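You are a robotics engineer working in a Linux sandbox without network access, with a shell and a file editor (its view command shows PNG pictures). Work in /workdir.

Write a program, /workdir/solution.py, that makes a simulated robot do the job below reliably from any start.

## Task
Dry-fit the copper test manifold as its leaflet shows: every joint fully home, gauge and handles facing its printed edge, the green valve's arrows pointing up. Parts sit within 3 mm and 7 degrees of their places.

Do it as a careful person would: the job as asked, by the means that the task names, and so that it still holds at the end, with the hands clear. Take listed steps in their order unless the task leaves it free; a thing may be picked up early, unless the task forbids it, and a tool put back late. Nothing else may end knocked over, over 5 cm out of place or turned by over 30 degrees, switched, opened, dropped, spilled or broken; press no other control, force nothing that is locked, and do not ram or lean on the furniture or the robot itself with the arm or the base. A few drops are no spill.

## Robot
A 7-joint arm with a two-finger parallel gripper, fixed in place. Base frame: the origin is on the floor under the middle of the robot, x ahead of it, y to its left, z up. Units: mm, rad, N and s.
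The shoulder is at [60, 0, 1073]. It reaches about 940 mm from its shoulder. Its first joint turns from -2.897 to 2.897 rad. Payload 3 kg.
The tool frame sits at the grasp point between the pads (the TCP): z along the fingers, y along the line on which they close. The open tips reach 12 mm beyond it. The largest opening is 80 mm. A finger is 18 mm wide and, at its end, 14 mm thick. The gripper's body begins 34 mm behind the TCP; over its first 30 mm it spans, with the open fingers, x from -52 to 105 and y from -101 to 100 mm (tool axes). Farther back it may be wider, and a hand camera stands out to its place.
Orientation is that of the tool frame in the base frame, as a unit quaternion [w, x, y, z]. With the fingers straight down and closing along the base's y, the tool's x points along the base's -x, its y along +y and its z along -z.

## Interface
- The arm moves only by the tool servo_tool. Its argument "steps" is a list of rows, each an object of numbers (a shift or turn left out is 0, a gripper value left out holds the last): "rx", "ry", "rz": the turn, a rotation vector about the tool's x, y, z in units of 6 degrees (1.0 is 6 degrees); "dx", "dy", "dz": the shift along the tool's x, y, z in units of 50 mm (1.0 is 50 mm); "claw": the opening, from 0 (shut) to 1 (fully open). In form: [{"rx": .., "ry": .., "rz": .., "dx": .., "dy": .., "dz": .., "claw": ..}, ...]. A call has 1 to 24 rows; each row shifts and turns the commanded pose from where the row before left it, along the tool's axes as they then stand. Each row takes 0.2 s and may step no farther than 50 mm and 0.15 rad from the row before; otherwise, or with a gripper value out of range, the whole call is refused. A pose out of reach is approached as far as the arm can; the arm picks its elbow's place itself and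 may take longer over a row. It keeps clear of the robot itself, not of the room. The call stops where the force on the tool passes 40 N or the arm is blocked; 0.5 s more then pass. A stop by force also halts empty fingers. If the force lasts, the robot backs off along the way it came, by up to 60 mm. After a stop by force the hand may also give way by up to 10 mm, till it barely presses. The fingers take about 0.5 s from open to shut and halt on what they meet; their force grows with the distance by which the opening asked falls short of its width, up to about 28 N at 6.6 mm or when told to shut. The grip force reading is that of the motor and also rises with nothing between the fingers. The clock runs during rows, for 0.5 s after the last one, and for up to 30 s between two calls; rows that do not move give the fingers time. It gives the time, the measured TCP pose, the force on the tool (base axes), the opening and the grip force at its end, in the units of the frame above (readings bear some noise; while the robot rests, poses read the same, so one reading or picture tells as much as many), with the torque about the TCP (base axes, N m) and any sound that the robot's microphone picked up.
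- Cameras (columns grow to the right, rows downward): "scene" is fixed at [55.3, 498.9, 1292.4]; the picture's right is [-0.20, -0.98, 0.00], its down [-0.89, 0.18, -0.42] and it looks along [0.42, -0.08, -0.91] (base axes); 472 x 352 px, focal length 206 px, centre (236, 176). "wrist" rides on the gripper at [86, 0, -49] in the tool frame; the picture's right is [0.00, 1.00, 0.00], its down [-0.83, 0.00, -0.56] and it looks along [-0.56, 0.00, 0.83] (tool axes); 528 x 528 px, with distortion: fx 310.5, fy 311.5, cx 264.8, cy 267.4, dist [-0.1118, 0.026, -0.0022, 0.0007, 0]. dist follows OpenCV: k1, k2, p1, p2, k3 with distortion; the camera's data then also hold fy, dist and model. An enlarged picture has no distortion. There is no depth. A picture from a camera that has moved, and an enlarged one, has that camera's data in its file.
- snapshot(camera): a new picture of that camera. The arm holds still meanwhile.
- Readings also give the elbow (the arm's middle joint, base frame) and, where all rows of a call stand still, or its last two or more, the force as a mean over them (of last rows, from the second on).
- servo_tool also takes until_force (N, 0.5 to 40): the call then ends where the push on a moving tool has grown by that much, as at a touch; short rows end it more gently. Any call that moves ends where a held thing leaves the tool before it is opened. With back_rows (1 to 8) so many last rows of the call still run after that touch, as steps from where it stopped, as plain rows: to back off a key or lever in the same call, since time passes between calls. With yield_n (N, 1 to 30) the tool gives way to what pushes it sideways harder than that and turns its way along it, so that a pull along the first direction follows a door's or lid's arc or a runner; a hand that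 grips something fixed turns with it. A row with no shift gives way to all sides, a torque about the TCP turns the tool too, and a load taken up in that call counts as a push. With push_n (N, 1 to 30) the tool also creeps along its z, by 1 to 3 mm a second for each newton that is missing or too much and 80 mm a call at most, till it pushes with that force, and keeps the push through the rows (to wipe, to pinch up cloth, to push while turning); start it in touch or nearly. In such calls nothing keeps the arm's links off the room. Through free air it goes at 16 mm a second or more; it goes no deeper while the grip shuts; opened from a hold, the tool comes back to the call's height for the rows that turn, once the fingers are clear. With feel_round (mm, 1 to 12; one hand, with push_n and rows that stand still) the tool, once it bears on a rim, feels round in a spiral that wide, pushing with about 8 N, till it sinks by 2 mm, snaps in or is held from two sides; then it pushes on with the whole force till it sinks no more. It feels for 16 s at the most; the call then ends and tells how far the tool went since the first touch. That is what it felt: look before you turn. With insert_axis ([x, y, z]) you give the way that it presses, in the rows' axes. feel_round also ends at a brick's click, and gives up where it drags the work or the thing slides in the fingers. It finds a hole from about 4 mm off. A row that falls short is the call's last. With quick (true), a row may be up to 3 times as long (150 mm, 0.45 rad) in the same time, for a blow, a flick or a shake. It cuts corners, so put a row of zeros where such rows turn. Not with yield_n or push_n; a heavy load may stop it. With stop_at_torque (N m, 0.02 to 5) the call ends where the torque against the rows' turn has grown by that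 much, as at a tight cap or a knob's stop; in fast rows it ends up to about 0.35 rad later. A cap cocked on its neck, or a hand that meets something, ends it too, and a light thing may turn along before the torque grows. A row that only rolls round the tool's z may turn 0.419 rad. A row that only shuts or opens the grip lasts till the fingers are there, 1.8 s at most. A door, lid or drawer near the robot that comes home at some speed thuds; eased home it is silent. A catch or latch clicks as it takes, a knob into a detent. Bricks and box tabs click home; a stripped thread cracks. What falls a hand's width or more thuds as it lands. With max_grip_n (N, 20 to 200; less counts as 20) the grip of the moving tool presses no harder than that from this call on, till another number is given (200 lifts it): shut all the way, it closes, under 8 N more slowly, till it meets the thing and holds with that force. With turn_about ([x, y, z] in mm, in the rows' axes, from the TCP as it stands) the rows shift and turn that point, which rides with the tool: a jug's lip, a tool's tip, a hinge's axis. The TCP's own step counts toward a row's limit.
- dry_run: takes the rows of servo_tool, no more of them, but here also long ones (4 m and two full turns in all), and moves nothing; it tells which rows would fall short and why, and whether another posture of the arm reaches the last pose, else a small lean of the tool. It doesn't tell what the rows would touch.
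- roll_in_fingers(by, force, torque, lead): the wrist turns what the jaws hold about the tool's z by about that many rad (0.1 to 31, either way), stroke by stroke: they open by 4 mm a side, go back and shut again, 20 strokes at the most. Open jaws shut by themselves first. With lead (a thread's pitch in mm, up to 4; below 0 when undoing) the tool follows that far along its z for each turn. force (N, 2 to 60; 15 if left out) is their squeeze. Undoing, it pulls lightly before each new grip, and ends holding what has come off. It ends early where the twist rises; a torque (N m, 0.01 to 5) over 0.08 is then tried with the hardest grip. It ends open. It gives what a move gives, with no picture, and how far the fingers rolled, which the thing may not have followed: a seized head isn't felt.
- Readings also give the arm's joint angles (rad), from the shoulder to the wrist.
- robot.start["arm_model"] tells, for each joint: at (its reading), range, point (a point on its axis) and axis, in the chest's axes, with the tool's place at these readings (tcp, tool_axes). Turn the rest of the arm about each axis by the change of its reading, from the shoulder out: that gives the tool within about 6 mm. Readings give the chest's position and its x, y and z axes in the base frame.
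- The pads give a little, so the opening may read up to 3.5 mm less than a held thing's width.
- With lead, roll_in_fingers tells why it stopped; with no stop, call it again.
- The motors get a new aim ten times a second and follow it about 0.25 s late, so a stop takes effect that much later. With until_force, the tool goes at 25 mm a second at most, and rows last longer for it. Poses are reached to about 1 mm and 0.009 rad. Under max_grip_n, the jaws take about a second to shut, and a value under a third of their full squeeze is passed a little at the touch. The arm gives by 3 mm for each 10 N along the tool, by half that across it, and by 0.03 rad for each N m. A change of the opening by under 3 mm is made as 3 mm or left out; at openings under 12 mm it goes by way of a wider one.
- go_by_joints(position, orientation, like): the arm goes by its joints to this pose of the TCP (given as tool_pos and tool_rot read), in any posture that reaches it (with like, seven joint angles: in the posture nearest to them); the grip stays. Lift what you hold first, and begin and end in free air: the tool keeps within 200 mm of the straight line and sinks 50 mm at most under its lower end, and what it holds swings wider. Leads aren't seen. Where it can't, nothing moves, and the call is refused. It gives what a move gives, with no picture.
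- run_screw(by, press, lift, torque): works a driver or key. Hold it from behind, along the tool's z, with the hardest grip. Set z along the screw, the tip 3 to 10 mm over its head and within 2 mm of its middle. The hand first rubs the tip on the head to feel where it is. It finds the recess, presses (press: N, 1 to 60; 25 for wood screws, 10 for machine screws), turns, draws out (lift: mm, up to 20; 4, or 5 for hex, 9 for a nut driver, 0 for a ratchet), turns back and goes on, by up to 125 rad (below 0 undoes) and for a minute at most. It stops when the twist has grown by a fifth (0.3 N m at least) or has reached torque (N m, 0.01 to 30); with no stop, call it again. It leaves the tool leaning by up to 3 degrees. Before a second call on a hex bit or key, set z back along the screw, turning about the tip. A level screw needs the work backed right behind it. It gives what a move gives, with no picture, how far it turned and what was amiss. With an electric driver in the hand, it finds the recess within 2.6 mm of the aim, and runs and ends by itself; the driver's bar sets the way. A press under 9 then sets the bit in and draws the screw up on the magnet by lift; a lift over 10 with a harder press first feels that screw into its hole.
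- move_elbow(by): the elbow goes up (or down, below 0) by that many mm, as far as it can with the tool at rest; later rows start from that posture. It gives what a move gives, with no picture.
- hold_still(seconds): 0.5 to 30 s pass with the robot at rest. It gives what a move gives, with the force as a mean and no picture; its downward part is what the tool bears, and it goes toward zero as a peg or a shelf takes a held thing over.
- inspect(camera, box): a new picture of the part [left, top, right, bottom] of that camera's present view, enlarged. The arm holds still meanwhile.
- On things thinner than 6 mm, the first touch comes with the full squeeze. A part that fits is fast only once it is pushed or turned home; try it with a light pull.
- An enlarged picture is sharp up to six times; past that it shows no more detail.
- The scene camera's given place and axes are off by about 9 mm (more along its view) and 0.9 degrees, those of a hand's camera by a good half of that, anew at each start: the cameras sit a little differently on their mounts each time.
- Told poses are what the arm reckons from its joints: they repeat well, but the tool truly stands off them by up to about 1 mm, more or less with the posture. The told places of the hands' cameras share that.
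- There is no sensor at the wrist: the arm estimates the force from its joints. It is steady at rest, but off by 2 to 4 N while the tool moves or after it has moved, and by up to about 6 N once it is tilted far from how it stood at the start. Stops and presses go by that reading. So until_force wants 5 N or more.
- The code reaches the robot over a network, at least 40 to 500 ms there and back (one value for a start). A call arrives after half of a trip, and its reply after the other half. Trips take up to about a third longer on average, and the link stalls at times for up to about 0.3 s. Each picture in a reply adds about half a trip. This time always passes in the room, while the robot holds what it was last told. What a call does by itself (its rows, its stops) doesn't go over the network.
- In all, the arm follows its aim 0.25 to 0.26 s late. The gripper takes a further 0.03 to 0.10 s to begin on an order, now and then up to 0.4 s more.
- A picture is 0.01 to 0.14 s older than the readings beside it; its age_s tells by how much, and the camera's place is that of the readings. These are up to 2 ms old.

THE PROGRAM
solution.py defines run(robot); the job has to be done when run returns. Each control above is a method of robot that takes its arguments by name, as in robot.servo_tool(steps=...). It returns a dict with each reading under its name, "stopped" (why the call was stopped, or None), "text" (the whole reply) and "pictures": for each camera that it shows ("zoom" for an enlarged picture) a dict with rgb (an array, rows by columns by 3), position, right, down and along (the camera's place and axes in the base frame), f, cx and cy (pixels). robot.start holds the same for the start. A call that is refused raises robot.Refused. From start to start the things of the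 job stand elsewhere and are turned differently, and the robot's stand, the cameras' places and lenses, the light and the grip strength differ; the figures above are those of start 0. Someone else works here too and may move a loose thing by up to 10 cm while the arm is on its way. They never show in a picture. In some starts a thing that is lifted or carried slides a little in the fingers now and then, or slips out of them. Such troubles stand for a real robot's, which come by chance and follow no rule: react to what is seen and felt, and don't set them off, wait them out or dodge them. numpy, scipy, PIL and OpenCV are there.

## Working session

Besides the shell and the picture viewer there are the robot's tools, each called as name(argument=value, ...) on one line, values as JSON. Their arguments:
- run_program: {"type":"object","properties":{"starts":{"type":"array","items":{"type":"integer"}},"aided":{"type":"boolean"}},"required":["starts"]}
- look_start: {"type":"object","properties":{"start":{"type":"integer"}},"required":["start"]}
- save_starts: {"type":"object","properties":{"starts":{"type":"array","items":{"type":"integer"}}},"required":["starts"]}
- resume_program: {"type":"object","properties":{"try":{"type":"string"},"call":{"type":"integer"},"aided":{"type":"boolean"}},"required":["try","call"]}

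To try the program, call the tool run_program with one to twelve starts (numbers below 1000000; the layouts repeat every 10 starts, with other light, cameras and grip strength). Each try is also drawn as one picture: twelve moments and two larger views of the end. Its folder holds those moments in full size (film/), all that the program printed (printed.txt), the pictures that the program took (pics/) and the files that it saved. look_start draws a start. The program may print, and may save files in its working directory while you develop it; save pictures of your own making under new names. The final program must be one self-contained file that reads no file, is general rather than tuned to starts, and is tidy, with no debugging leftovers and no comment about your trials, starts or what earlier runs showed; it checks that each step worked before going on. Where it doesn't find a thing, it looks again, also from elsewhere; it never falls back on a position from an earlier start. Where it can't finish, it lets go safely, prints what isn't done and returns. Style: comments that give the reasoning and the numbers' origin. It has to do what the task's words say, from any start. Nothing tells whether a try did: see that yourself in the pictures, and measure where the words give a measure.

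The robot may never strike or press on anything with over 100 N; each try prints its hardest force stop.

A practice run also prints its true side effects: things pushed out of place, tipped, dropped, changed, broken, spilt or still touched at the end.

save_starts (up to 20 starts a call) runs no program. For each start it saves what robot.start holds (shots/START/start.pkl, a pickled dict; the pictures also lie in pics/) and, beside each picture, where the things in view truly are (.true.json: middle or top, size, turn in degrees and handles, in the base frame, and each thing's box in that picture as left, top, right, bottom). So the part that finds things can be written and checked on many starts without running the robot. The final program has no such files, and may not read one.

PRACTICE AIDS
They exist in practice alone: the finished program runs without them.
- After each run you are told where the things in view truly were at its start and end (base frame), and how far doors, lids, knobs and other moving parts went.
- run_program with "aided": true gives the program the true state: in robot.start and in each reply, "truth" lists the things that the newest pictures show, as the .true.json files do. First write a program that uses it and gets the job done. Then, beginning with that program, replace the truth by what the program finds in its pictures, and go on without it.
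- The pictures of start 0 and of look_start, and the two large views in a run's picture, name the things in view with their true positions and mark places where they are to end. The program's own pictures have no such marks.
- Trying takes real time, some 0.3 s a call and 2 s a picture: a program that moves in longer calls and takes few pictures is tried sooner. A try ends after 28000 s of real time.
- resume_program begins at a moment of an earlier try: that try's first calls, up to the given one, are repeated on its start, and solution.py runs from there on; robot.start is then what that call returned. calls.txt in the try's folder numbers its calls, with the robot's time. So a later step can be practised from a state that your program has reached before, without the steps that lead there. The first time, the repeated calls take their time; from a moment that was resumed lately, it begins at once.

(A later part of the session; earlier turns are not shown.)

```bash
cd /workdir && ls && wc -l src/*.py && ls dev/bak && ls -d runs/* 2>/dev/null | tail -5; ls -d */ | head -30
```

```text
dev
pics
runs
shots
solution.py
src
start0
view
   290 src/a_geom.py
   228 src/b_models.py
   246 src/c_view.py
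   151 src/d_arm.py
   212 src/e_search.py
   363 src/f_scene.py
   343 src/g_plan.py
   175 src/h_arm.py
   773 src/i_job.py
  2781 total
src_015
src_021
src_026
src_033
src_035
src_040
src_042
runs/043_start135
runs/043_start136
runs/043_start137
runs/043_start138
runs/043_start139
dev/
pics/
runs/
shots/
src/
start0/
view/
```

```bash
cd /workdir && cat src/g_plan.py
```

```text
# ----------------------------------------------------------------------------- planning

PALM_SHAPE = Shape(PALM)
PALM_POINTS = PALM_SHAPE.skin(11)
FINGER_POINTS = Shape(fingers(2)).skin(4.5)
PLAY = 13.0         # how much wider than a part the fingers open to go round it
LIFT = 46.0         # a part goes straight up and down by so much, out of a cup or onto a joint
CLOSE = 5.0         # a push begins so far from the part
STAND_OFF = 70.0    # from so far back along the fingers, the hand camera looks straight at a part
TO_CAMERA = unit(np.array([86.0, 0, -49]))      # from the TCP, in the tool's axes


def hand_points(opening):
    """Points on the fingers at one opening or several."""
    return FINGER_POINTS + np.multiply.outer(np.asarray(opening) / 2 - 1, np.sign(FINGER_POINTS[:, 1:2]) * Y)


def opening_for(width, skew):
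    """How far the fingers (18 mm wide) open for a part that lies askew between them."""
    return np.minimum(width / np.cos(skew) + 18 * np.tan(abs(skew)) + PLAY, 80)


def skewed(T, skew):
    return pose(rot(Z * skew) @ T[..., :3, :3], T[..., :3, 3])


class Grips:
    """All ways to hold one kind of part: tool poses in its frame, with widths and costs."""

    def __init__(self, kind):
        columns = zip(*(self.on_site(kind, site) for site in kind.sites))
        self.poses, self.widths, self.costs = (np.concatenate(column) for column in columns)
        self.levers = kind.heft * np.cross(apply(inverse(self.poses), kind.balance[None])[:, 0], Y)

    @staticmethod
    def on_site(kind, site):
        length, axis = np.linalg.norm(site.b - site.a), unit(site.b - site.a)
        if site.across is None:
            closings = rot(np.outer(np.arange(1 if kind.spins else 16) * np.pi / 8, axis)) @ frame_along(axis)[:, 0]
        else:
            closings = [site.across, -site.across]
        stops = site.a + np.outer(np.linspace(-3, length + 3, int(min(length, 60) / 4.5) + 3), axis)
        poses, costs = [], []
        for y in closings:
            for z in rot(np.outer(np.arange(32) * np.pi / 16, y)) @ frame_along(y)[:, 0]:
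                # Only a part that may have to be turned over is ever held from below.
                if z[2] > 0.2 and kind is not CHECK:
                    continue
                # Stopping short of the middle lets the tips clear the bench beside a lying part.
                aside = z - (z @ axis) * axis
                for short in (0, 3, 5.6, 8.2) if np.linalg.norm(aside) > 0.5 else (0,):
                    poses.append(pose(np.column_stack([np.cross(y, z), y, z]), stops - short * unit(aside)))
                    costs.append(np.full(len(stops), site.cost + 0.04 * short))
        poses, costs = np.concatenate(poses), np.concatenate(costs)

        # The pads span x from -8.3 to 8.3 and z from -5.6 to 10.1; their outer millimetre doesn't count.
        spine = apply(inverse(poses), np.linspace(site.a, site.b, int(length) + 1))
        touch = ((np.abs(spine[..., 0]) < 7.4) & (np.abs(spine[..., 2] - 2.25) < 6.9)).sum(1)
        poses, costs = poses[touch >= 6], (costs + 1.2 * ramp(touch, 14, 0))[touch >= 6]

        # Neither the closing fingers nor the palm may meet any other bit of the part.
        skin, free = kind.shape.skin(3), []
        for chunk in np.array_split(inverse(poses), len(poses) // 400 + 1):
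            points = apply(chunk, skin)
            x, y, z = np.abs(points[..., 0]), np.abs(points[..., 1]), points[..., 2]
            outer = (site.width + PLAY) / 2 + np.where(z < -8, 29, 17)
            swept = (x < np.where(z < -8, 12.5, 10.5)) & (z < 13.5) & (y > site.width / 2 + 0.5) & (y < outer)
            swept[z < -28] |= PALM_SHAPE.gap(points[z < -28].T) < 4
            free.append(~swept.any(1))
        free = np.concatenate(free)
        return poses[free], np.full(free.sum(), float(site.width)), costs[free]


grips_of = lru_cache(None)(Grips)


def equivalents(kind, flips=True):
    """The turns that leave a part as it was."""
    spins = pose(rot(np.outer(np.arange(24 if kind.spins else 1) * np.pi / 12, Z)))
    return np.concatenate([spins @ flip for flip in kind.same[:2 if flips else 1]])


def alike(part):
    """All poses that a part may be said to have; if it spins, they include those that lie level."""
    roll = heading(part.pose[2]) if part.kind.spins else 0.0
    return part.pose @ pose(rot(Z * roll)) @ equivalents(part.kind)


# The poses in which a move may find or leave a part, a fee for each, and how much the hand's lean
# counts there. A lying part may also be taken askew: the closing pads turn it square to themselves.
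End = namedtuple('End', 'poses fees weight skew', defaults=[0.0])

# A way to take a part to a goal. `grip` is the tool's pose in the part's frame; `source` and
# `goal` are the part's poses as it's taken and as it's put.
Move = namedtuple('Move', 'part grip width skew source goal cost')


class Planner:
    """Chooses grips, viewpoints and ways that keep the arm clear of what the scene holds."""

    def __init__(self, chain):
        self.chain, self.bench = chain, -np.inf
        self.refused = []       # tool poses that the arm turned out not to reach
        self.pushes_made = 0

    def slack(self, poses, points, things):
        """The room (mm) to spare at each tool pose, for the palm and for these points on the
        fingers and their load. The palm's points are coarser and it swings more, so it needs more."""
        tips, palm = apply(poses, points), apply(poses, PALM_POINTS)
        return np.min([np.minimum(gap(tips, things) - 1, tips[..., 2] - self.bench).min(1),
                       0.7 * (np.minimum(gap(palm, things, 30) - 3, palm[..., 2] - self.bench).min(1) - 4)], 0)

    def link_slack(self, postures, things):
        """The room to spare between the wrist and forearm, taken as balls of 62 mm, and the things
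        or the robot's own column."""
        _, points, axes = self.chain.forward(postures)
        wrist, fore = points[:, 5], unit(points[:, 3] - points[:, 5])
        balls = np.stack([wrist, wrist + 65 * axes[:, 5], wrist - 65 * axes[:, 5], points[:, 6] - 120 * axes[:, 6]]
                         + [wrist + along * fore for along in (80, 160, 240)], 1)
        room = np.minimum(gap(balls, things, 80), balls[..., 2] - self.bench)
        column = np.clip(balls, self.chain.shoulder - 1e3 * Z, self.chain.shoulder + 80 * Z)
        return np.minimum(room.min(1) - 62, np.linalg.norm(balls - column, axis=2)[:, :4].min(1) - 215)

    def reach_costs(self, poses, things):
        """Little where the arm reaches a pose at ease, infinite where it can't."""
        postures, ease = (values[:, 0] for values in self.chain.postures(poses))
        fine = (ease > -0.25) & (self.link_slack(postures, things) > 6)
        for T in self.refused:
            fine &= np.abs(poses - T)[:, :3].dot([150, 150, 150, 1]).max(1) > 50
        return np.where(fine, 6 * (0.5 - ease) ** 2, np.inf)

    def visit_costs(self, poses, openings, things, leaving=False):
        """The cost of bringing the open hand to each pose along its fingers, if it can also rise
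        from there with a load and back out. For leaving a part, half the way out does at a pinch."""
        costs = np.zeros(len(poses))
        stations = (0, 0, 1.5), (1, 0, 0.5), (0, 1, 0), (1 / 3, 0, 0), (2 / 3, 0, 0), (0, 0.5, 0), (1, 1, 0)
        for back, up, weight in stations:
            live = np.flatnonzero(np.isfinite(costs))
            if len(live):
                moved = shifted(poses[live] @ pose(p=-back * STAND_OFF * Z), up * LIFT * Z)
                slack = self.slack(moved, hand_points(openings[live]), things)
                costs[live] += np.where(slack > 4.5 * back + up, weight * np.exp(-np.abs(slack) / 3.5), np.inf)
        live = np.flatnonzero(np.isfinite(costs))
        if len(live):
            stops = np.concatenate([poses[live] @ pose(p=-back * STAND_OFF * Z) for back in (0, 0.5, 1)])
            there, halfway, out = self.reach_costs(stops, things).reshape(3, -1)
            costs[live] += np.maximum(there, np.minimum(out, halfway + 2) if leaving else out)
        return costs

    def lean_costs(self, grips, places, weight):
        """For each grip and place of the part, a cost for the hand's lean, and for the lever by
        which the part's weight swivels it between the pads (the wheel valve creeps at 15 mm), and
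        for a camera right over it, which sees neither its tilt nor the joint below. It's infinite
        if the hand would lie flat, reach into the bench or be too far out."""
        up = np.einsum('pj,gjk->gpk', places[:, 2], grips.poses)
        room = self.chain.most_room(*(np.einsum('pij,gj->gpi', places[:, :3], grips.poses[..., k]) for k in (3, 2)))
        corners = np.vstack([box.corners for box in PALM[:4]])
        lowest = np.min([up[..., :3] @ corner for corner in corners], 0) - 4
        lowest = np.minimum(lowest, 12 * up[..., 2] - 9 * np.abs(up[..., 0])) + up[..., 3]
        lean = np.arccos(np.clip(-up[..., 2], -1, 1))
        moment = np.einsum('gpk,gk->gp', up[..., :3], grips.levers)
        blind = ramp(up[..., :3] @ TO_CAMERA, 0.9, 0.99)
        costs = weight * ((lean / 0.8) ** 2 + (moment / 14) ** 2 + 3 * weight * blind) + ramp(room, 0.5, 0) ** 2
        return np.where((lean < 1.65) & (lowest > self.bench) & (room > 0.08), costs, np.inf)

    def plan(self, part, things, goal=None, source=None, limit=9.0):
        """The cheapest Move that takes the part from where it is (or from another End) to the goal,
        or None; without a goal, the cheapest way to take hold of it. Each grip's costs at both
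        ends begin as lower bounds. The most promising are worked out in full, till a finished
        grip is near enough to the best bound; the longer that takes, the less it asks."""
        grips = grips_of(part.kind)
        ends = [source or End(alike(part), 0.0, 0.5)] + ([goal] if goal else [])
        costs = [self.lean_costs(grips, end.poses, end.weight) + end.fees for end in ends]
        if ends[0].skew:
            costs[0][grips.widths >= 50] = np.inf       # taken by its ends, it would jam instead
        known = [np.isinf(cost) for cost in costs]

        def totals(costs):
            return grips.costs + sum(cost.min(1) for cost in costs)

        for enough in np.arange(0.2, 6, 0.1):
            sure = [np.where(done, cost, np.inf) for cost, done in zip(costs, known)]
            best, least = totals(sure).argmin(), totals(sure).min()
            if least < min(totals(costs).min() + enough, limit):
                places = [end.poses[cost[best].argmin()] for end, cost in zip(ends, sure)]
                return Move(part, grips.poses[best], grips.widths[best], ends[0].skew, places[0], places[-1], least)
            if totals(costs).min() >= limit:
                return None
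            for end, cost, done in zip(ends, costs, known):
                # What each grip would cost with each place, if its other end is at its best. A
                # little chance spreads the work over different grips.
                hope = np.where(done, np.inf, cost + (totals(costs) - np.minimum(cost.min(1), 1e3))[:, None]).ravel()
                order = np.flatnonzero(hope < min(least, limit))
                order = order[np.argsort(hope[order] + enough * RANDOM.random(len(order)))[:120]]
                g, p = np.unravel_index(order, cost.shape)
                tools = skewed(end.poses[p] @ grips.poses[g], end.skew)
                openings = opening_for(grips.widths[g], end.skew)
                cost[g, p] += self.visit_costs(tools, openings, things + [part] if end.skew else things, end is goal)
                done[g, p] = True
        return None

    def take(self, part, things, limit=9.0):
        """A good way to take hold of a part, askew if need be, or None."""
        best = None
        for skew in (0, 0.35, -0.35, 0.7, -0.7):
            source = End(alike(part), 3 * abs(skew), 0.5, skew)
            best = self.plan(part, things, source=source, limit=best.cost if best else limit) or best
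            if best and best.cost < 4:
                break
        return best

    def place(self, held, opening, things, goals, fees):
        """The goal that is cheapest for a part already in the hand, or None."""
        tools = goals @ inverse(held.pose)
        costs = fees + angle_between(tools[:, :3, 2], -Z) ** 2
        costs += self.visit_costs(tools, np.full(len(tools), opening), things)
        return goals[costs.argmin()] if np.isfinite(costs.min()) else None

    def plan_push(self, part, way, things, stick=None):
        """The tool pose from which the shut fingertips, or a stick that they hold, going along `way`,
        push the part through about its balance point; None if the hand or the part has no room."""
        ahead, middle, skin = unit(way), apply(part.pose, part.kind.balance), part.skin(3)
        pusher, opening = (stick.skin(3), 16.0) if stick else (hand_points(0), 0.0)
        # It may slide along an edge at a slight angle.
        lengths = np.arange(0, np.linalg.norm(way), 10)
        room = gap(skin + lengths[:, None, None] * ahead, things).min(1)
        if (room < min(room[0], 0) - 1.5 - lengths / 7).any():
            return None
        axes = np.array([ahead, np.cross(Z, ahead), Z])
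        skin = (skin - middle) @ axes.T
        lane = skin[np.abs(skin[:, 1]) < 16]
        # The same poses are tried each time, so that answers for different things can be compared.
        dice = np.random.default_rng(self.pushes_made)
        leans, headings = dice.normal(0, 0.35, (1500, 3)) * (X + Y), np.outer(dice.uniform(-np.pi, np.pi, 1500), Z)
        poses, costs = [], []
        for lean, R in zip(leans, rot(leans) @ rot(headings) @ downward(0)):
            tips = pusher @ (axes @ R).T
            rise = skin[:, 2].min() + dice.uniform(2.5, 0.4 * np.ptp(lane[:, 2])) - tips[:, 2].min()
            tips = tips[tips[:, 2] + rise < lane[:, 2].max() + 3]
            front, aside = tips[tips[:, 0] > tips[:, 0].max() - 3], dice.uniform(-11, 11)
            place = lane[:, 0].min() - CLOSE - front[:, 0].max(), aside - front[:, 1].mean(), rise
            poses.append(pose(R, middle + place @ axes))
            costs.append(lean @ lean + abs(aside) / 8 + 4 / (np.ptp(front[:, 1]) + 4))
        poses, costs = np.array(poses), np.array(costs)
        for share in np.linspace(0, 1, len(lengths) // 3 + 2):
            live = np.flatnonzero(np.isfinite(costs))
            around, moved = things if share else things + [part], shifted(poses[live], share * way)
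            costs[live] += self.visit_costs(moved, np.full(len(live), opening), around) / 3
            if stick and len(live):
                costs[live[self.slack(moved, pusher, around) < 1]] = np.inf
        return poses[costs.argmin()] if np.isfinite(costs.min()) else None

    def viewpoints(self, camera, target, distances, pitches, things, lowest=0.0):
        """Tool poses from which the camera looks at the target, the directions of those looks,
        and their costs."""
        radial = heading(target - self.chain.shoulder)
        tilt = np.arcsin(camera.in_tool[2, 2])      # how far it looks down when the fingers do
        poses, costs = [], []
        for turn in np.arange(12) * np.pi / 6:
            for pitch in np.radians(pitches):
                R = downward(radial + turn, tilt - pitch)
                for k, distance in enumerate(distances):
                    eye = target - distance * R @ camera.in_tool[:3, 2]
                    poses.append(pose(R, eye - R @ camera.in_tool[:3, 3]))
                    costs.append(0.4 * k)
        poses, costs = np.array(poses), np.array(costs)
        fine = (self.slack(poses, hand_points(80), things) > 18) & (poses[:, 2, 3] > lowest)
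        poses, costs = poses[fine], costs[fine]
        if len(poses):
            costs = costs + self.reach_costs(poses, things)
        poses, costs = poses[np.isfinite(costs)], costs[np.isfinite(costs)]
        return poses, poses[:, :3, :3] @ camera.in_tool[:3, 2], costs

    def climb(self, T, height, points, things):
        """Clear legs from a pose up to a height, or None. A hand that leans in under something
        has to back out first."""
        need, back = min(self.slack(T[None], points, things)[0] - 2, 0), -STAND_OFF * T[:3, 2]
        for way in (0 * back, back, back * (X + Y), 2 * back):
            legs = [line(T, shifted(T, way)), line(shifted(T, way), self.raised(shifted(T, way), height))]
            if all(self.slack(leg, points, things).min() > need for leg in legs):
                return legs

    def passable(self, path, points, things, margin):
        """Whether a path leaves the margin to spare; at its ends there may be less, if that soon grows."""
        slack, steps = self.slack(path, points, things), np.arange(len(path))
        need = np.minimum(max(slack[0], 4) - 1.5 + steps, max(slack[-1], 4) - 1.5 + steps[::-1])
        return (slack > np.minimum(need, margin)).all()

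    def ways(self, start, goal, points, things, ceiling):
        """Ways from start to goal that are clear for the hand and its load, the lowest first: up,
        across and down, each leg as a list of poses. Tight ways come last."""
        direct = self.chain.arc(start, goal)
        for margin in (12, 6):
            if len(direct) < 3 or self.passable(direct, points, things, margin):
                yield [direct]
            for height in np.arange(min(start[2, 3], goal[2, 3], ceiling - 30) + 25, ceiling + 25, 28):
                up, down = (self.climb(T, height, points, things) for T in (start, goal))
                if up and down:
                    across = self.chain.arc(up[-1][-1], down[-1][-1])
                    if self.passable(across, points, things, margin):
                        yield up + [across] + backward(down)

    def routes(self, posture, start, goal, onward, points, things, ceiling):
        """Of the lowest few ways, those that the arm can follow from a posture, and on to the pose
        `onward`; each with the posture in which it ends."""
        for _, legs in zip(range(6), self.ways(start, goal, points, things, ceiling)):
            postures = self.chain.follow(posture, np.concatenate(legs + [line(goal, onward)]))
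            if postures is not None:
                room, slack = self.chain.room(postures), self.link_slack(postures, things)
                if room.min() > min(0.05, room[0] - 0.01) and slack.min() > min(0, slack[0] - 3):
                    yield legs, postures[-1]

    def raised(self, T, height):
        """The pose lifted to a height; at the edge of the arm's reach it's also drawn inward."""
        out = (T[:3, 3] - self.chain.shoulder) * [1, 1, 0]
        lift = max(height - T[2, 3], 0)
        inward = np.clip(np.linalg.norm(out) - 700, 0, 0.6 * max(lift - 80, 0))
        return shifted(T, lift * Z - inward * unit(out))

    def wriggle(self, posture, T, points, things):
        """A pose close by that is higher and leaves more room to the hand and the joints, or None."""
        steps = RANDOM.uniform(-1, 1, (400, 6)) * (np.arange(400) > 0)[:, None]     # the first stays put
        poses = pose(rot(0.07 * steps[:, 3:]) @ T[:3, :3], T[:3, 3] + 9 * steps[:, :3])
        postures, left = self.chain.solve(np.tile(posture, (400, 1)), poses, 4)
        slack = np.minimum(self.slack(poses, points, things), self.link_slack(postures, things))
        gains = poses[:, 2, 3] + 2 * np.minimum(slack, 15) + 300 * np.minimum(self.chain.room(postures), 0.4)
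        best = np.argmax(np.where((left < 1) & (slack > min(slack[0] - 0.3, 1)), gains, -np.inf))
        return poses[best] if best else None

    def way_up(self, posture, T, points, things, ceiling):
        """A route from a pose to one high over the bench, and its last posture, or None. It ends
        upright if it can; a hand that still leans hangs lower, so it goes higher."""
        azimuth, radius, _, u, v, roll = self.chain.polar(T)
        easy = np.clip(roll, 0.6 - self.chain.high[6], -0.6 - self.chain.low[6])
        tops = (0, 640, easy), (0.5, 560, roll), (1, 480, roll), (0, 520, easy / 2), (1.4, 480, roll)
        for keep, farthest, turn in tops:
            height = ceiling + 80 * min(keep * np.hypot(u, v), 1)
            numbers = azimuth, np.clip(radius, 420, farthest), height, keep * u, keep * v, turn
            top = self.chain.cartesian(np.array([numbers]))[0]
            for route in self.routes(posture, T, top, top, points, things, ceiling):
                return route
```

```bash
cd /workdir && sed -n 1,400p src/i_job.py
```

```text
# ----------------------------------------------------------------------------- the job

HOVER = 13.0        # a part waits so far over its joint; the camera then still sees the rim below it
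ASIDE = 130.0       # a part put down keeps so far from the sockets, out of the hand's way there
CLEARLY = 0.55      # with so many of its edges met, it's known how a part sits in the hand


class Lost(Exception):
    """The job can't go on."""


def attempt(action, *arguments):
    """Does something and tells whether it went as planned. Numerical errors count as mishaps too:
    they come of pictures that show too little, and the next ones will differ."""
    try:
        action(*arguments)
    except (Mishap, ValueError, cv2.error) as mishap:
        log('MISHAP', mishap, '' if isinstance(mishap, Mishap) else __import__('traceback').format_exc())  # dev
        print(f'Set back: {mishap}.')
        return False
    return True


class Job:
    def __init__(self, robot):
        self.arm = Arm(robot)
        self.planner, self.scene = self.arm.planner, None
        self.touched = False    # whether the hand has touched anything since the last inspection
        self.reseated = Counter()   # how often the part in each slot was put right
        self.missed = []        # where the last look before a grip didn't show the part
        self.trapped = None     # a part that the hand couldn't get at
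        self.stalls = 0         # how often no way to free one was found since the last part was fitted
        self.unfound = Counter()    # the kinds that the last search of the whole bench left missing

    def things(self, *without):
        return self.scene.things(*without) if self.scene else []

    # ---- looking

    def tour(self, target, number, distances, pitches, radius=None, subject=None, lowest=0.0):
        """Pictures of a target from so many directions, as different as the arm can make them
        and, if there is a subject, with as little as possible in front of it."""
        arm, things = self.arm, self.things()
        poses, looks, costs = self.planner.viewpoints(arm.camera, target, distances, pitches, things, lowest)
        costs += 0.3 * RANDOM.random(len(costs))    # so that looking again isn't looking the same way
        # The first look at the gauge is at its dial or its back.
        edge_on = 2 * ramp(np.abs(looks @ subject.pose[:3, 1]), 0.5, 0.2) if subject and subject.kind is GAUGE else 0
        if subject is not None:
            probes = apply(subject.pose, subject.kind.probes[:16])
            near = [(t.kind.shape, inverse(t.pose)) for t in self.things(subject) if t.distance(target) < 200]
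            for i, eye in enumerate(apply(poses, arm.camera.in_tool[None, :3, 3])[:, 0]):
                hidden = [shape.hides(apply(into, eye), apply(into, probes), 3) for shape, into in near]
                costs[i] += 2.5 * np.any(hidden, 0).mean()
        views = []
        while len(views) < number and np.isfinite(costs).any():
            swing = np.abs(arm.chain.roll(poses) - arm.chain.roll(arm.tool))
            best = np.argmin(costs + 0.12 * swing + (0 if views else edge_on))
            try:
                arm.go(poses[best], things)
            except Mishap:
                log('view', sys.exc_info()[1])  # dev
                costs[best] = np.inf
                continue
            views.append(arm.picture(None if radius is None else target, radius))
            costs += 3 * ramp(angle_between(looks, looks[best]), 1.1, 0)
        if subject is not None and not views:
            raise Mishap(f'the camera cannot get a look at the {subject.kind.name}')
        return views

    def overview(self, target, number):
        """Whole pictures from above everything on the bench."""
        return self.tour(target, number, (400, 460), (55, 68, 82), lowest=self.scene.bench + 295)

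    def get_bearings(self):
        """Finds the manifold, calibrates the camera on it and surveys the bench."""
        arm, shoulder = self.arm, self.arm.chain.shoulder
        arm.shift(Z * max(arm.ceiling - 30 - arm.tool[2, 3], 1))
        pads = []
        for opening, box in ((24, [165, 320, 365, 520]), (80, [90, 178, 440, 528])):
            arm.open(opening)
            pads.append(arm.camera.take(arm.robot.inspect(camera='wrist', box=box)['pictures']['zoom'], arm.opening))
        views, manifold = [], None
        for azimuths in ((60, 22, -16), (-55, 3, 41, 100), (-95, 140)):
            for azimuth in np.radians(azimuths):
                place = shoulder + rot(Z * azimuth) @ (430, 0, 10)
                arm.go(pose(downward(azimuth, -0.15), place), [])
                views.append(arm.picture())
            arm.camera.cast = arm.camera.cast + bench_tint(views)
            manifold = find_manifold(views)
            if manifold:
                break
        else:
            raise Lost('the manifold was not found')
        scene = self.scene = Scene(manifold)
        self.planner.bench = scene.bench
        for _ in range(3):
            for x in (400, 190, -30, -240, -440):
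                views += self.overview(apply(manifold.pose, (x, -30, 30)), 3)
            arm.camera.cast = arm.camera.cast + bench_tint(views)
            scene.manifold = calibrate(arm.camera, manifold, views, pads)
            if scene.manifold.merit > 0.5:
                break
            arm.camera.error = np.eye(4)
            manifold = scene.manifold = find_manifold(views) or manifold
        else:
            raise Lost('the pictures of the manifold do not agree')
        self.planner.bench, arm.ceiling = scene.bench, scene.bench + 340
        scene.find_furniture(views)
        scene.review(views, apply(scene.manifold.pose, (-40, -40, 55)), (1100, 560, 100))
        scene.map_bench(views)
        report(self)  # dev

    def search_near(self, point):
        """Looks over the bench round a point for parts that have been moved or have fallen."""
        middle = np.append(point[:2], self.scene.bench + 30)
        before = list(self.scene.loose)  # dev
        self.scene.review(self.overview(middle, 4), middle + 40 * Z, (520, 520, 130))
        log('search_near', [(t.kind.name, self.scene.local(t.centre).round(), round(t.merit, 2)) for t in self.scene.loose if t not in before])  # dev

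    def search_all(self):
        """Looks over the bench again, bit by bit and from closer by, till no part is missing."""
        scene = self.scene
        scene.loose = scene.needed()
        for x, y in [*product((-100, 130, -330, 350, -530), [20]), *product((-420, -140, 140, 400), [-170]), (560, 0)]:
            middle = apply(scene.manifold.pose, (x, y, 35))
            views = self.tour(middle, 4, (300, 380), (45, 65, 85))
            scene.review(views, middle + 70 * Z, (360, 420, 200))
            log('search_all', x, y, [(t.kind.name, self.scene.local(t.centre).round(), round(t.merit, 2)) for t in scene.loose])  # dev
            if not scene.missing():
                break
        self.unfound = scene.missing()

    def examine(self, part):
        """Looks closely at a part and its neighbours. Gives the part as it's found afresh, and
        the views; it may also turn out to be gone, or to be another kind. What stands behind it
        can fool two views, so it takes four to tell that."""
        scene, middle, found = self.scene, part.centre, [part]

        def nearest(things):
            return min(things, key=lambda thing: np.linalg.norm(thing.centre - middle))

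        for number in (2, 4):
            views = self.tour(middle, number, (240, 320), (38, 52, 70), 70 + part.kind.shape.reach, nearest(found))
            scene.loose = [thing for thing in scene.loose if thing not in found]
            found = scene.review(views, middle, (150, 150, 70 + 2 * part.kind.shape.reach))
            log('examine', part.kind.name, scene.local(middle).round(), [(t.kind.name, scene.local(t.centre).round(), round(t.merit, 2), t.note, tr(t)) for t in found])  # dev
            same = [thing for thing in found if thing.kind is part.kind and scene.credible(thing)]
            if same or not found:
                break
        if not same:
            self.search_near(middle)
            raise Mishap(f'the {part.kind.name} is not where it was seen')
        part = nearest(same)
        if part.kind is CHECK and arrow_vote(part, views, self.things(part)) < 0:
            part.pose = part.pose @ CHECK.flip(X)
        if part.kind is GAUGE and dial_vote(part, views, self.things(part)) < 0:
            part.pose = part.pose @ GAUGE.flip(Z)
        return part, views

    # ---- choosing

    def slot_pose(self, slot):
        return self.scene.manifold.pose @ slot.pose

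    def spots(self, part, things, room):
        """A few places on the bench with so much room, near the part and out of the way, with a fee for each."""
        scene = self.scene
        places = scene.places[(scene.off_row(scene.places) > ASIDE) & (scene.local(scene.places)[:, 1] < 100)]
        free = np.minimum(gap(places + 18 * Z, things, 100), 100)
        radius = np.linalg.norm((places - self.arm.chain.shoulder)[:, :2], axis=1)
        fees = (100 - free) / 40 + np.linalg.norm(places - part.centre, axis=1) / 500 + np.abs(radius - 560) / 400
        # The hand has to lean to raise a lying part, and needs room for that.
        fees += 3 * ramp(gap(places, [t for t in scene.loose if t.lies and t in things], 220), 220, 120)
        fees[free < room] = np.inf
        chosen = []
        while len(chosen) < 5 and np.isfinite(fees).any():
            chosen.append((places[fees.argmin()], fees.min()))
            fees[np.linalg.norm(places - chosen[-1][0], axis=1) < 90] = np.inf
        return chosen

    def resting_places(self, part, things, rests, chance=0.0):
        """The End at which the part rests on a free spot, turned like one of the rests."""
        shape, poses, fees = part.kind.shape, [], []
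        spread = max(np.linalg.norm((shape.skin(3) - shape.centre) @ rest[:2].T, axis=1).max() for rest in rests)
        spots = self.spots(part, things, max(spread + 8, 35))
        for rest in rests:
            foot = np.append((rest @ shape.centre)[:2], (shape.skin(3) @ rest[2]).min())
            for turn in rot(np.outer(np.arange(16) * np.pi / 8, Z)):
                for place, fee in spots:
                    poses.append(pose(turn @ rest, place - turn @ foot))
                    fees.append(fee + chance * RANDOM.random())
        if not poses:
            raise Mishap('there is no free spot on the bench')
        return End(np.array(poses), fees - np.min(fees), 0.5)

    def plan_move(self, part, slot=None):
        """The next Move for a part, or None, and whether it goes into the slot. It does if the part
        is of that kind and one grip serves both ends at ease; else the part is put where it can be
        gripped better, standing if it can be. Each such stop on the bench costs 2."""
        kind, things, plan, options = part.kind, self.things(part), self.planner.plan, [(np.inf, None, False)]
        hold = self.planner.take(part, things)
        if hold is None:
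            return None, False

        def least():
            return min(option[0] for option in options)

        here = End(alike(part), 0.0, 0.5, hold.skew)
        ends = [(self.resting_places(part, things, [kind.standing]), 2)]
        if slot and kind is slot.kind and not hold.skew:
            ends.insert(0, (End(self.slot_pose(slot) @ equivalents(kind, flips=kind is BEND), 0.0, 1.0), 0))
        for end, toll in ends:
            if least() > 4 and (move := plan(part, things, end, here)):
                options.append((move.cost + toll, move, toll == 0))
        # Else it's first laid where it can be raised from; that place is found from the far end.
        for rests in [kind.lying] + ([] if kind.spins else [[part.pose[:3, :3]]]):
            for end, toll in ends[::-1]:
                if least() > 6.5 and (later := plan(part, things, end, self.resting_places(part, things, rests))):
                    if move := plan(part, things, End(later.source @ equivalents(kind), 0.0, 0.5), here):
                        options.append((move.cost + 1 + (later.cost + toll) / 2 + 3, move, False))
        # As a last resort, any other place and face may do better than this one.
        for rests in (kind.lying, alike(part)[:1, :3, :3]):
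            if least() < np.inf:
                break
            if move := plan(part, things, self.resting_places(part, things, rests, 2), here, 14):
                options.append((move.cost, move, False))
        return min(options, key=lambda option: option[0])[1:]

    def access(self, part, things):
        """What it costs to take hold of a part; 5 stands for all that's worse."""
        move = self.planner.plan(part, things, limit=5)
        return move.cost if move else 5

    def choose(self, kind):
        """Of the loose parts of a kind, one that is easy to take and near the sockets."""
        def rank(part):
            return min(self.scene.off_row(part.centre) / 70, 3)

        parts = sorted((part for part in self.scene.needed() if part.kind is kind), key=rank)
        best, least = parts[0], np.inf
        for part in parts if len(parts) > 1 else []:
            if rank(part) < least and (cost := rank(part) + self.access(part, self.things(part))) < least:
                best, least = part, cost
        return best

    def in_the_way(self, chosen):
        """A part that lies where a slot is, or that the hand would no longer get at with ease once
        the slots before its own are filled."""
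        empty = [slot for slot in SLOTS if slot not in self.scene.fitted]
        for part in self.scene.needed():
            own = max((i for i, slot in enumerate(empty) if slot.kind is part.kind), default=len(empty))
            ghosts = [Thing(slot.kind, self.slot_pose(slot)) for slot in empty[:own]]
            away = gap(part.skin(6), ghosts, 220).min()
            # For a part far out, the arm stretches low over the bench.
            far = np.linalg.norm((part.centre - self.arm.chain.shoulder)[:2]) > 760
            if part is chosen or (away > (220 if part.lies else 120) and not far):
                continue
            later = self.access(part, self.things(part, chosen) + ghosts)
            if away < 4 or (later > 1.8 and later > self.access(part, self.things(part)) + 1):
                return part
            if later == 5 and part.lies and self.access(part, self.things(*self.scene.loose) + ghosts) == 5:
                return part

    def blocker(self, part, works):
        """The next part to take away so that something `works` among the things that are left, or
        None. All other parts are thought away, and put back one by one as long as it still works:
        first the fitted ones, from the bottom up."""
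        fitted = self.scene.fitted
        below = {fitted[slot]: [fitted.get(other) for other in slot.below] for slot in SLOTS if slot in fitted}
        gone = [*below, *(t for t in self.scene.needed() if t is not part)]
        if works(self.things(part, *gone)) is None:
            return None
        for thing in list(gone):
            rest = [t for t in gone if t is not thing]
            if not set(below.get(thing, ())) & set(gone) and works(self.things(part, *rest)) is not None:
                gone = rest
        tops = [t for t in gone[::-1] if not any(t in lower for lower in below.values())]
        return next((t for t in tops if self.planner.take(t, self.things(t))), None)

    def pushes(self, part, stick):
        """Ways to push a lying part along its axis, a little off that, or across it, the best
        first: to where it can be gripped, or at least to a freer and nearer place."""
        fixed, remoteness, options = [self.scene.manifold, *self.scene.furniture], self.scene.remoteness, []
        turns = np.add.outer((0, np.pi), (0, 0.45, -0.45, np.pi / 2)) + heading(part.pose[:3, 2])
        for ahead in rot(np.outer(turns, Z))[..., 0]:
            for length in (25, 60, 110, 180):
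                moved, way = Thing(part.kind, shifted(part.pose, length * ahead)), (length + CLOSE) * ahead
                # It mustn't go toward the bench's rim.
                if (remoteness(moved.centre) > max(remoteness(part.centre) + 3, 10)
                        or self.planner.plan_push(part, way, fixed, stick) is None):
                    break
                hold = self.planner.take(moved, fixed, 6)
                options.append((length / 150 + np.linalg.norm(moved.centre - self.arm.chain.shoulder) / 100
                                + (hold.cost if hold else 7), way))
        return [way for _, way in sorted(options, key=lambda option: option[0])]

    def pushers(self, part):
        """What may push a part: the bare fingertips, or else the longest riser with nothing on it,
        used as a stick. Gives that riser, and itself as the hand would hold it."""
        scene = self.scene
        yield None, None
        taken = [part] + [scene.fitted.get(below) for slot in scene.fitted for below in slot.below]
        for kind, riser in product((LONG, MEDIUM), [*scene.fitted.values(), *scene.needed()]):
            if riser.kind is kind and riser not in taken and not riser.lies:
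                if move := self.planner.plan(riser, self.things(riser)):
                    yield riser, Thing(kind, inverse(move.grip))
                    return

    # ---- handling

    def grasp(self, move, views):
        """Closes the fingers on the part, after a last look from just before it."""
        arm, scene, part = self.arm, self.scene, move.part
        goal = skewed(move.source @ move.grip, move.skew)
        arm.go(goal @ pose(p=-STAND_OFF * Z), self.things(), then=goal)
        view = arm.picture(part.centre, part.kind.shape.reach + 15)
        seen = polish(Thing(part.kind, move.source), views + [view], self.things(part), FREE, (1.5, 0.7))
        in_sight, right = scene.shows(part, [view])
        alone = polish(seen, [view], self.things(part), FREE / 10, (0.7,))
        log('pick', (seen.centre - part.centre), seen.merit, alone.merit, in_sight, right, tr(seen))  # dev
        # A pipe that is seen end on shows little of its colour, but fine edges. If the part was missed
        # here before and then found in the same place, it's the view that is poor, and less is asked.
        doubts = sum(np.linalg.norm(place - part.centre) < 3 for place in self.missed)
        if in_sight > 0.3 and alone.merit < (0.35 if right > 0.4 else 0.65) * 0.6 ** doubts:
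            self.missed.append(part.centre)
            raise Mishap(f'the {part.kind.name} seems to have been moved')
        goal, opening = skewed(seen.pose @ move.grip, move.skew), opening_for(move.width, move.skew)
        # The bench's height is known better than the part's, and the fingertips stay above it.
        goal = shifted(goal, Z * max(scene.bench + 0.7 - apply(goal, hand_points(opening))[:, 2].min(), 0))
        self.touched = True
        arm.open(opening)
        arm.settle(goal @ pose(p=-32 * Z))
        if not arm.land(goal, 8, 5, early=3):
            self.planner.refused.append(goal)
            self.withdraw()
            raise Mishap(f'the fingers met something on the way to the {part.kind.name}')
        arm.shut()
        log('grip', arm.opening, move.width, (inverse(goal) @ arm.tool)[:3, 3])  # dev
        # The pads give, so the opening reads up to 3.5 mm less; a hexagon may be held by its flats.
        if not -5.5 < arm.opening - move.width < 2.5:
            arm.open(max(opening, arm.loose_opening))
            self.withdraw()
            raise Mishap(f'the fingers did not close on the {part.kind.name} as planned')
        scene.forget(part)
        arm.held = Thing(part.kind, inverse(arm.tool) @ goal @ inverse(move.grip))
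        arm.held.pose[1, 3] = inverse(move.grip)[1, 3]      # the pads have centred it

    def pick_up(self, move, views):
        """Grasps a part and lifts it clear of its place."""
        source = self.scene.slot_of(move.part)
        self.grasp(move, views)
        if source:
            self.draw_off(source)
        self.arm.shift(Z * LIFT)

    def nudge(self, part, way):
        """Pushes a part out of a place where the fingers can't get round it."""
        arm, self.touched = self.arm, True
        start = self.planner.plan_push(part, way, self.things(part), arm.held)
        self.planner.pushes_made += 1
        if start is None:
            raise Mishap(f'the {part.kind.name} cannot be pushed as planned')
        log('nudge', part.kind.name, self.scene.manifold.pose[:3, :3].T @ way, self.planner.chain.polar(start), bool(arm.held))  # dev
        arm.go(start @ pose(p=-STAND_OFF * Z), self.things(), then=start)
        arm.shut()
        arm.settle(start @ pose(p=-32 * Z))
        if arm.land(start, 8, 5, early=3):
            arm.feel(line(arm.tool, shifted(start, way), 5), 9)
            part.pose = shifted(part.pose, (arm.tool - start)[:3, 3] - CLOSE * unit(way))
        self.back_off()

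    def back_off(self):
        """Backs off along the fingers; the second half only as far as the elbow has room."""
        arm = self.arm
        path = line(arm.tool, arm.tool @ pose(p=-STAND_OFF * Z), 12)
        arm.glide(path[:max(4, np.sum(arm.chain.most_room(path[:, :3, 3], path[:, :3, 2]) > 0.15))])

    def withdraw(self):
        """Lets go, and gets the fingers clear."""
        if self.arm.held:
            self.arm.open(self.arm.loose_opening)
        self.back_off()
        self.arm.open(80)

    def check_load(self, *more):
        """Measures how the part sits in the hand, in a picture that also shows these points."""
        arm = self.arm
        load = arm.load
        points = np.vstack([apply(load.pose, load.kind.probes), arm.tool[:3, 3], *more])
        view = arm.picture_of(points, 12)
        arm.held = in_hand(arm.held, view, self.things())
        log('   ', tr(arm.load))  # dev
        return view

    def carry(self, goal, height):
        """Carries the load to so high over a pose of the part."""
        grip = inverse(self.arm.held.pose)
        self.arm.go(shifted(goal, Z * height) @ grip, self.things(), then=goal @ grip)
```

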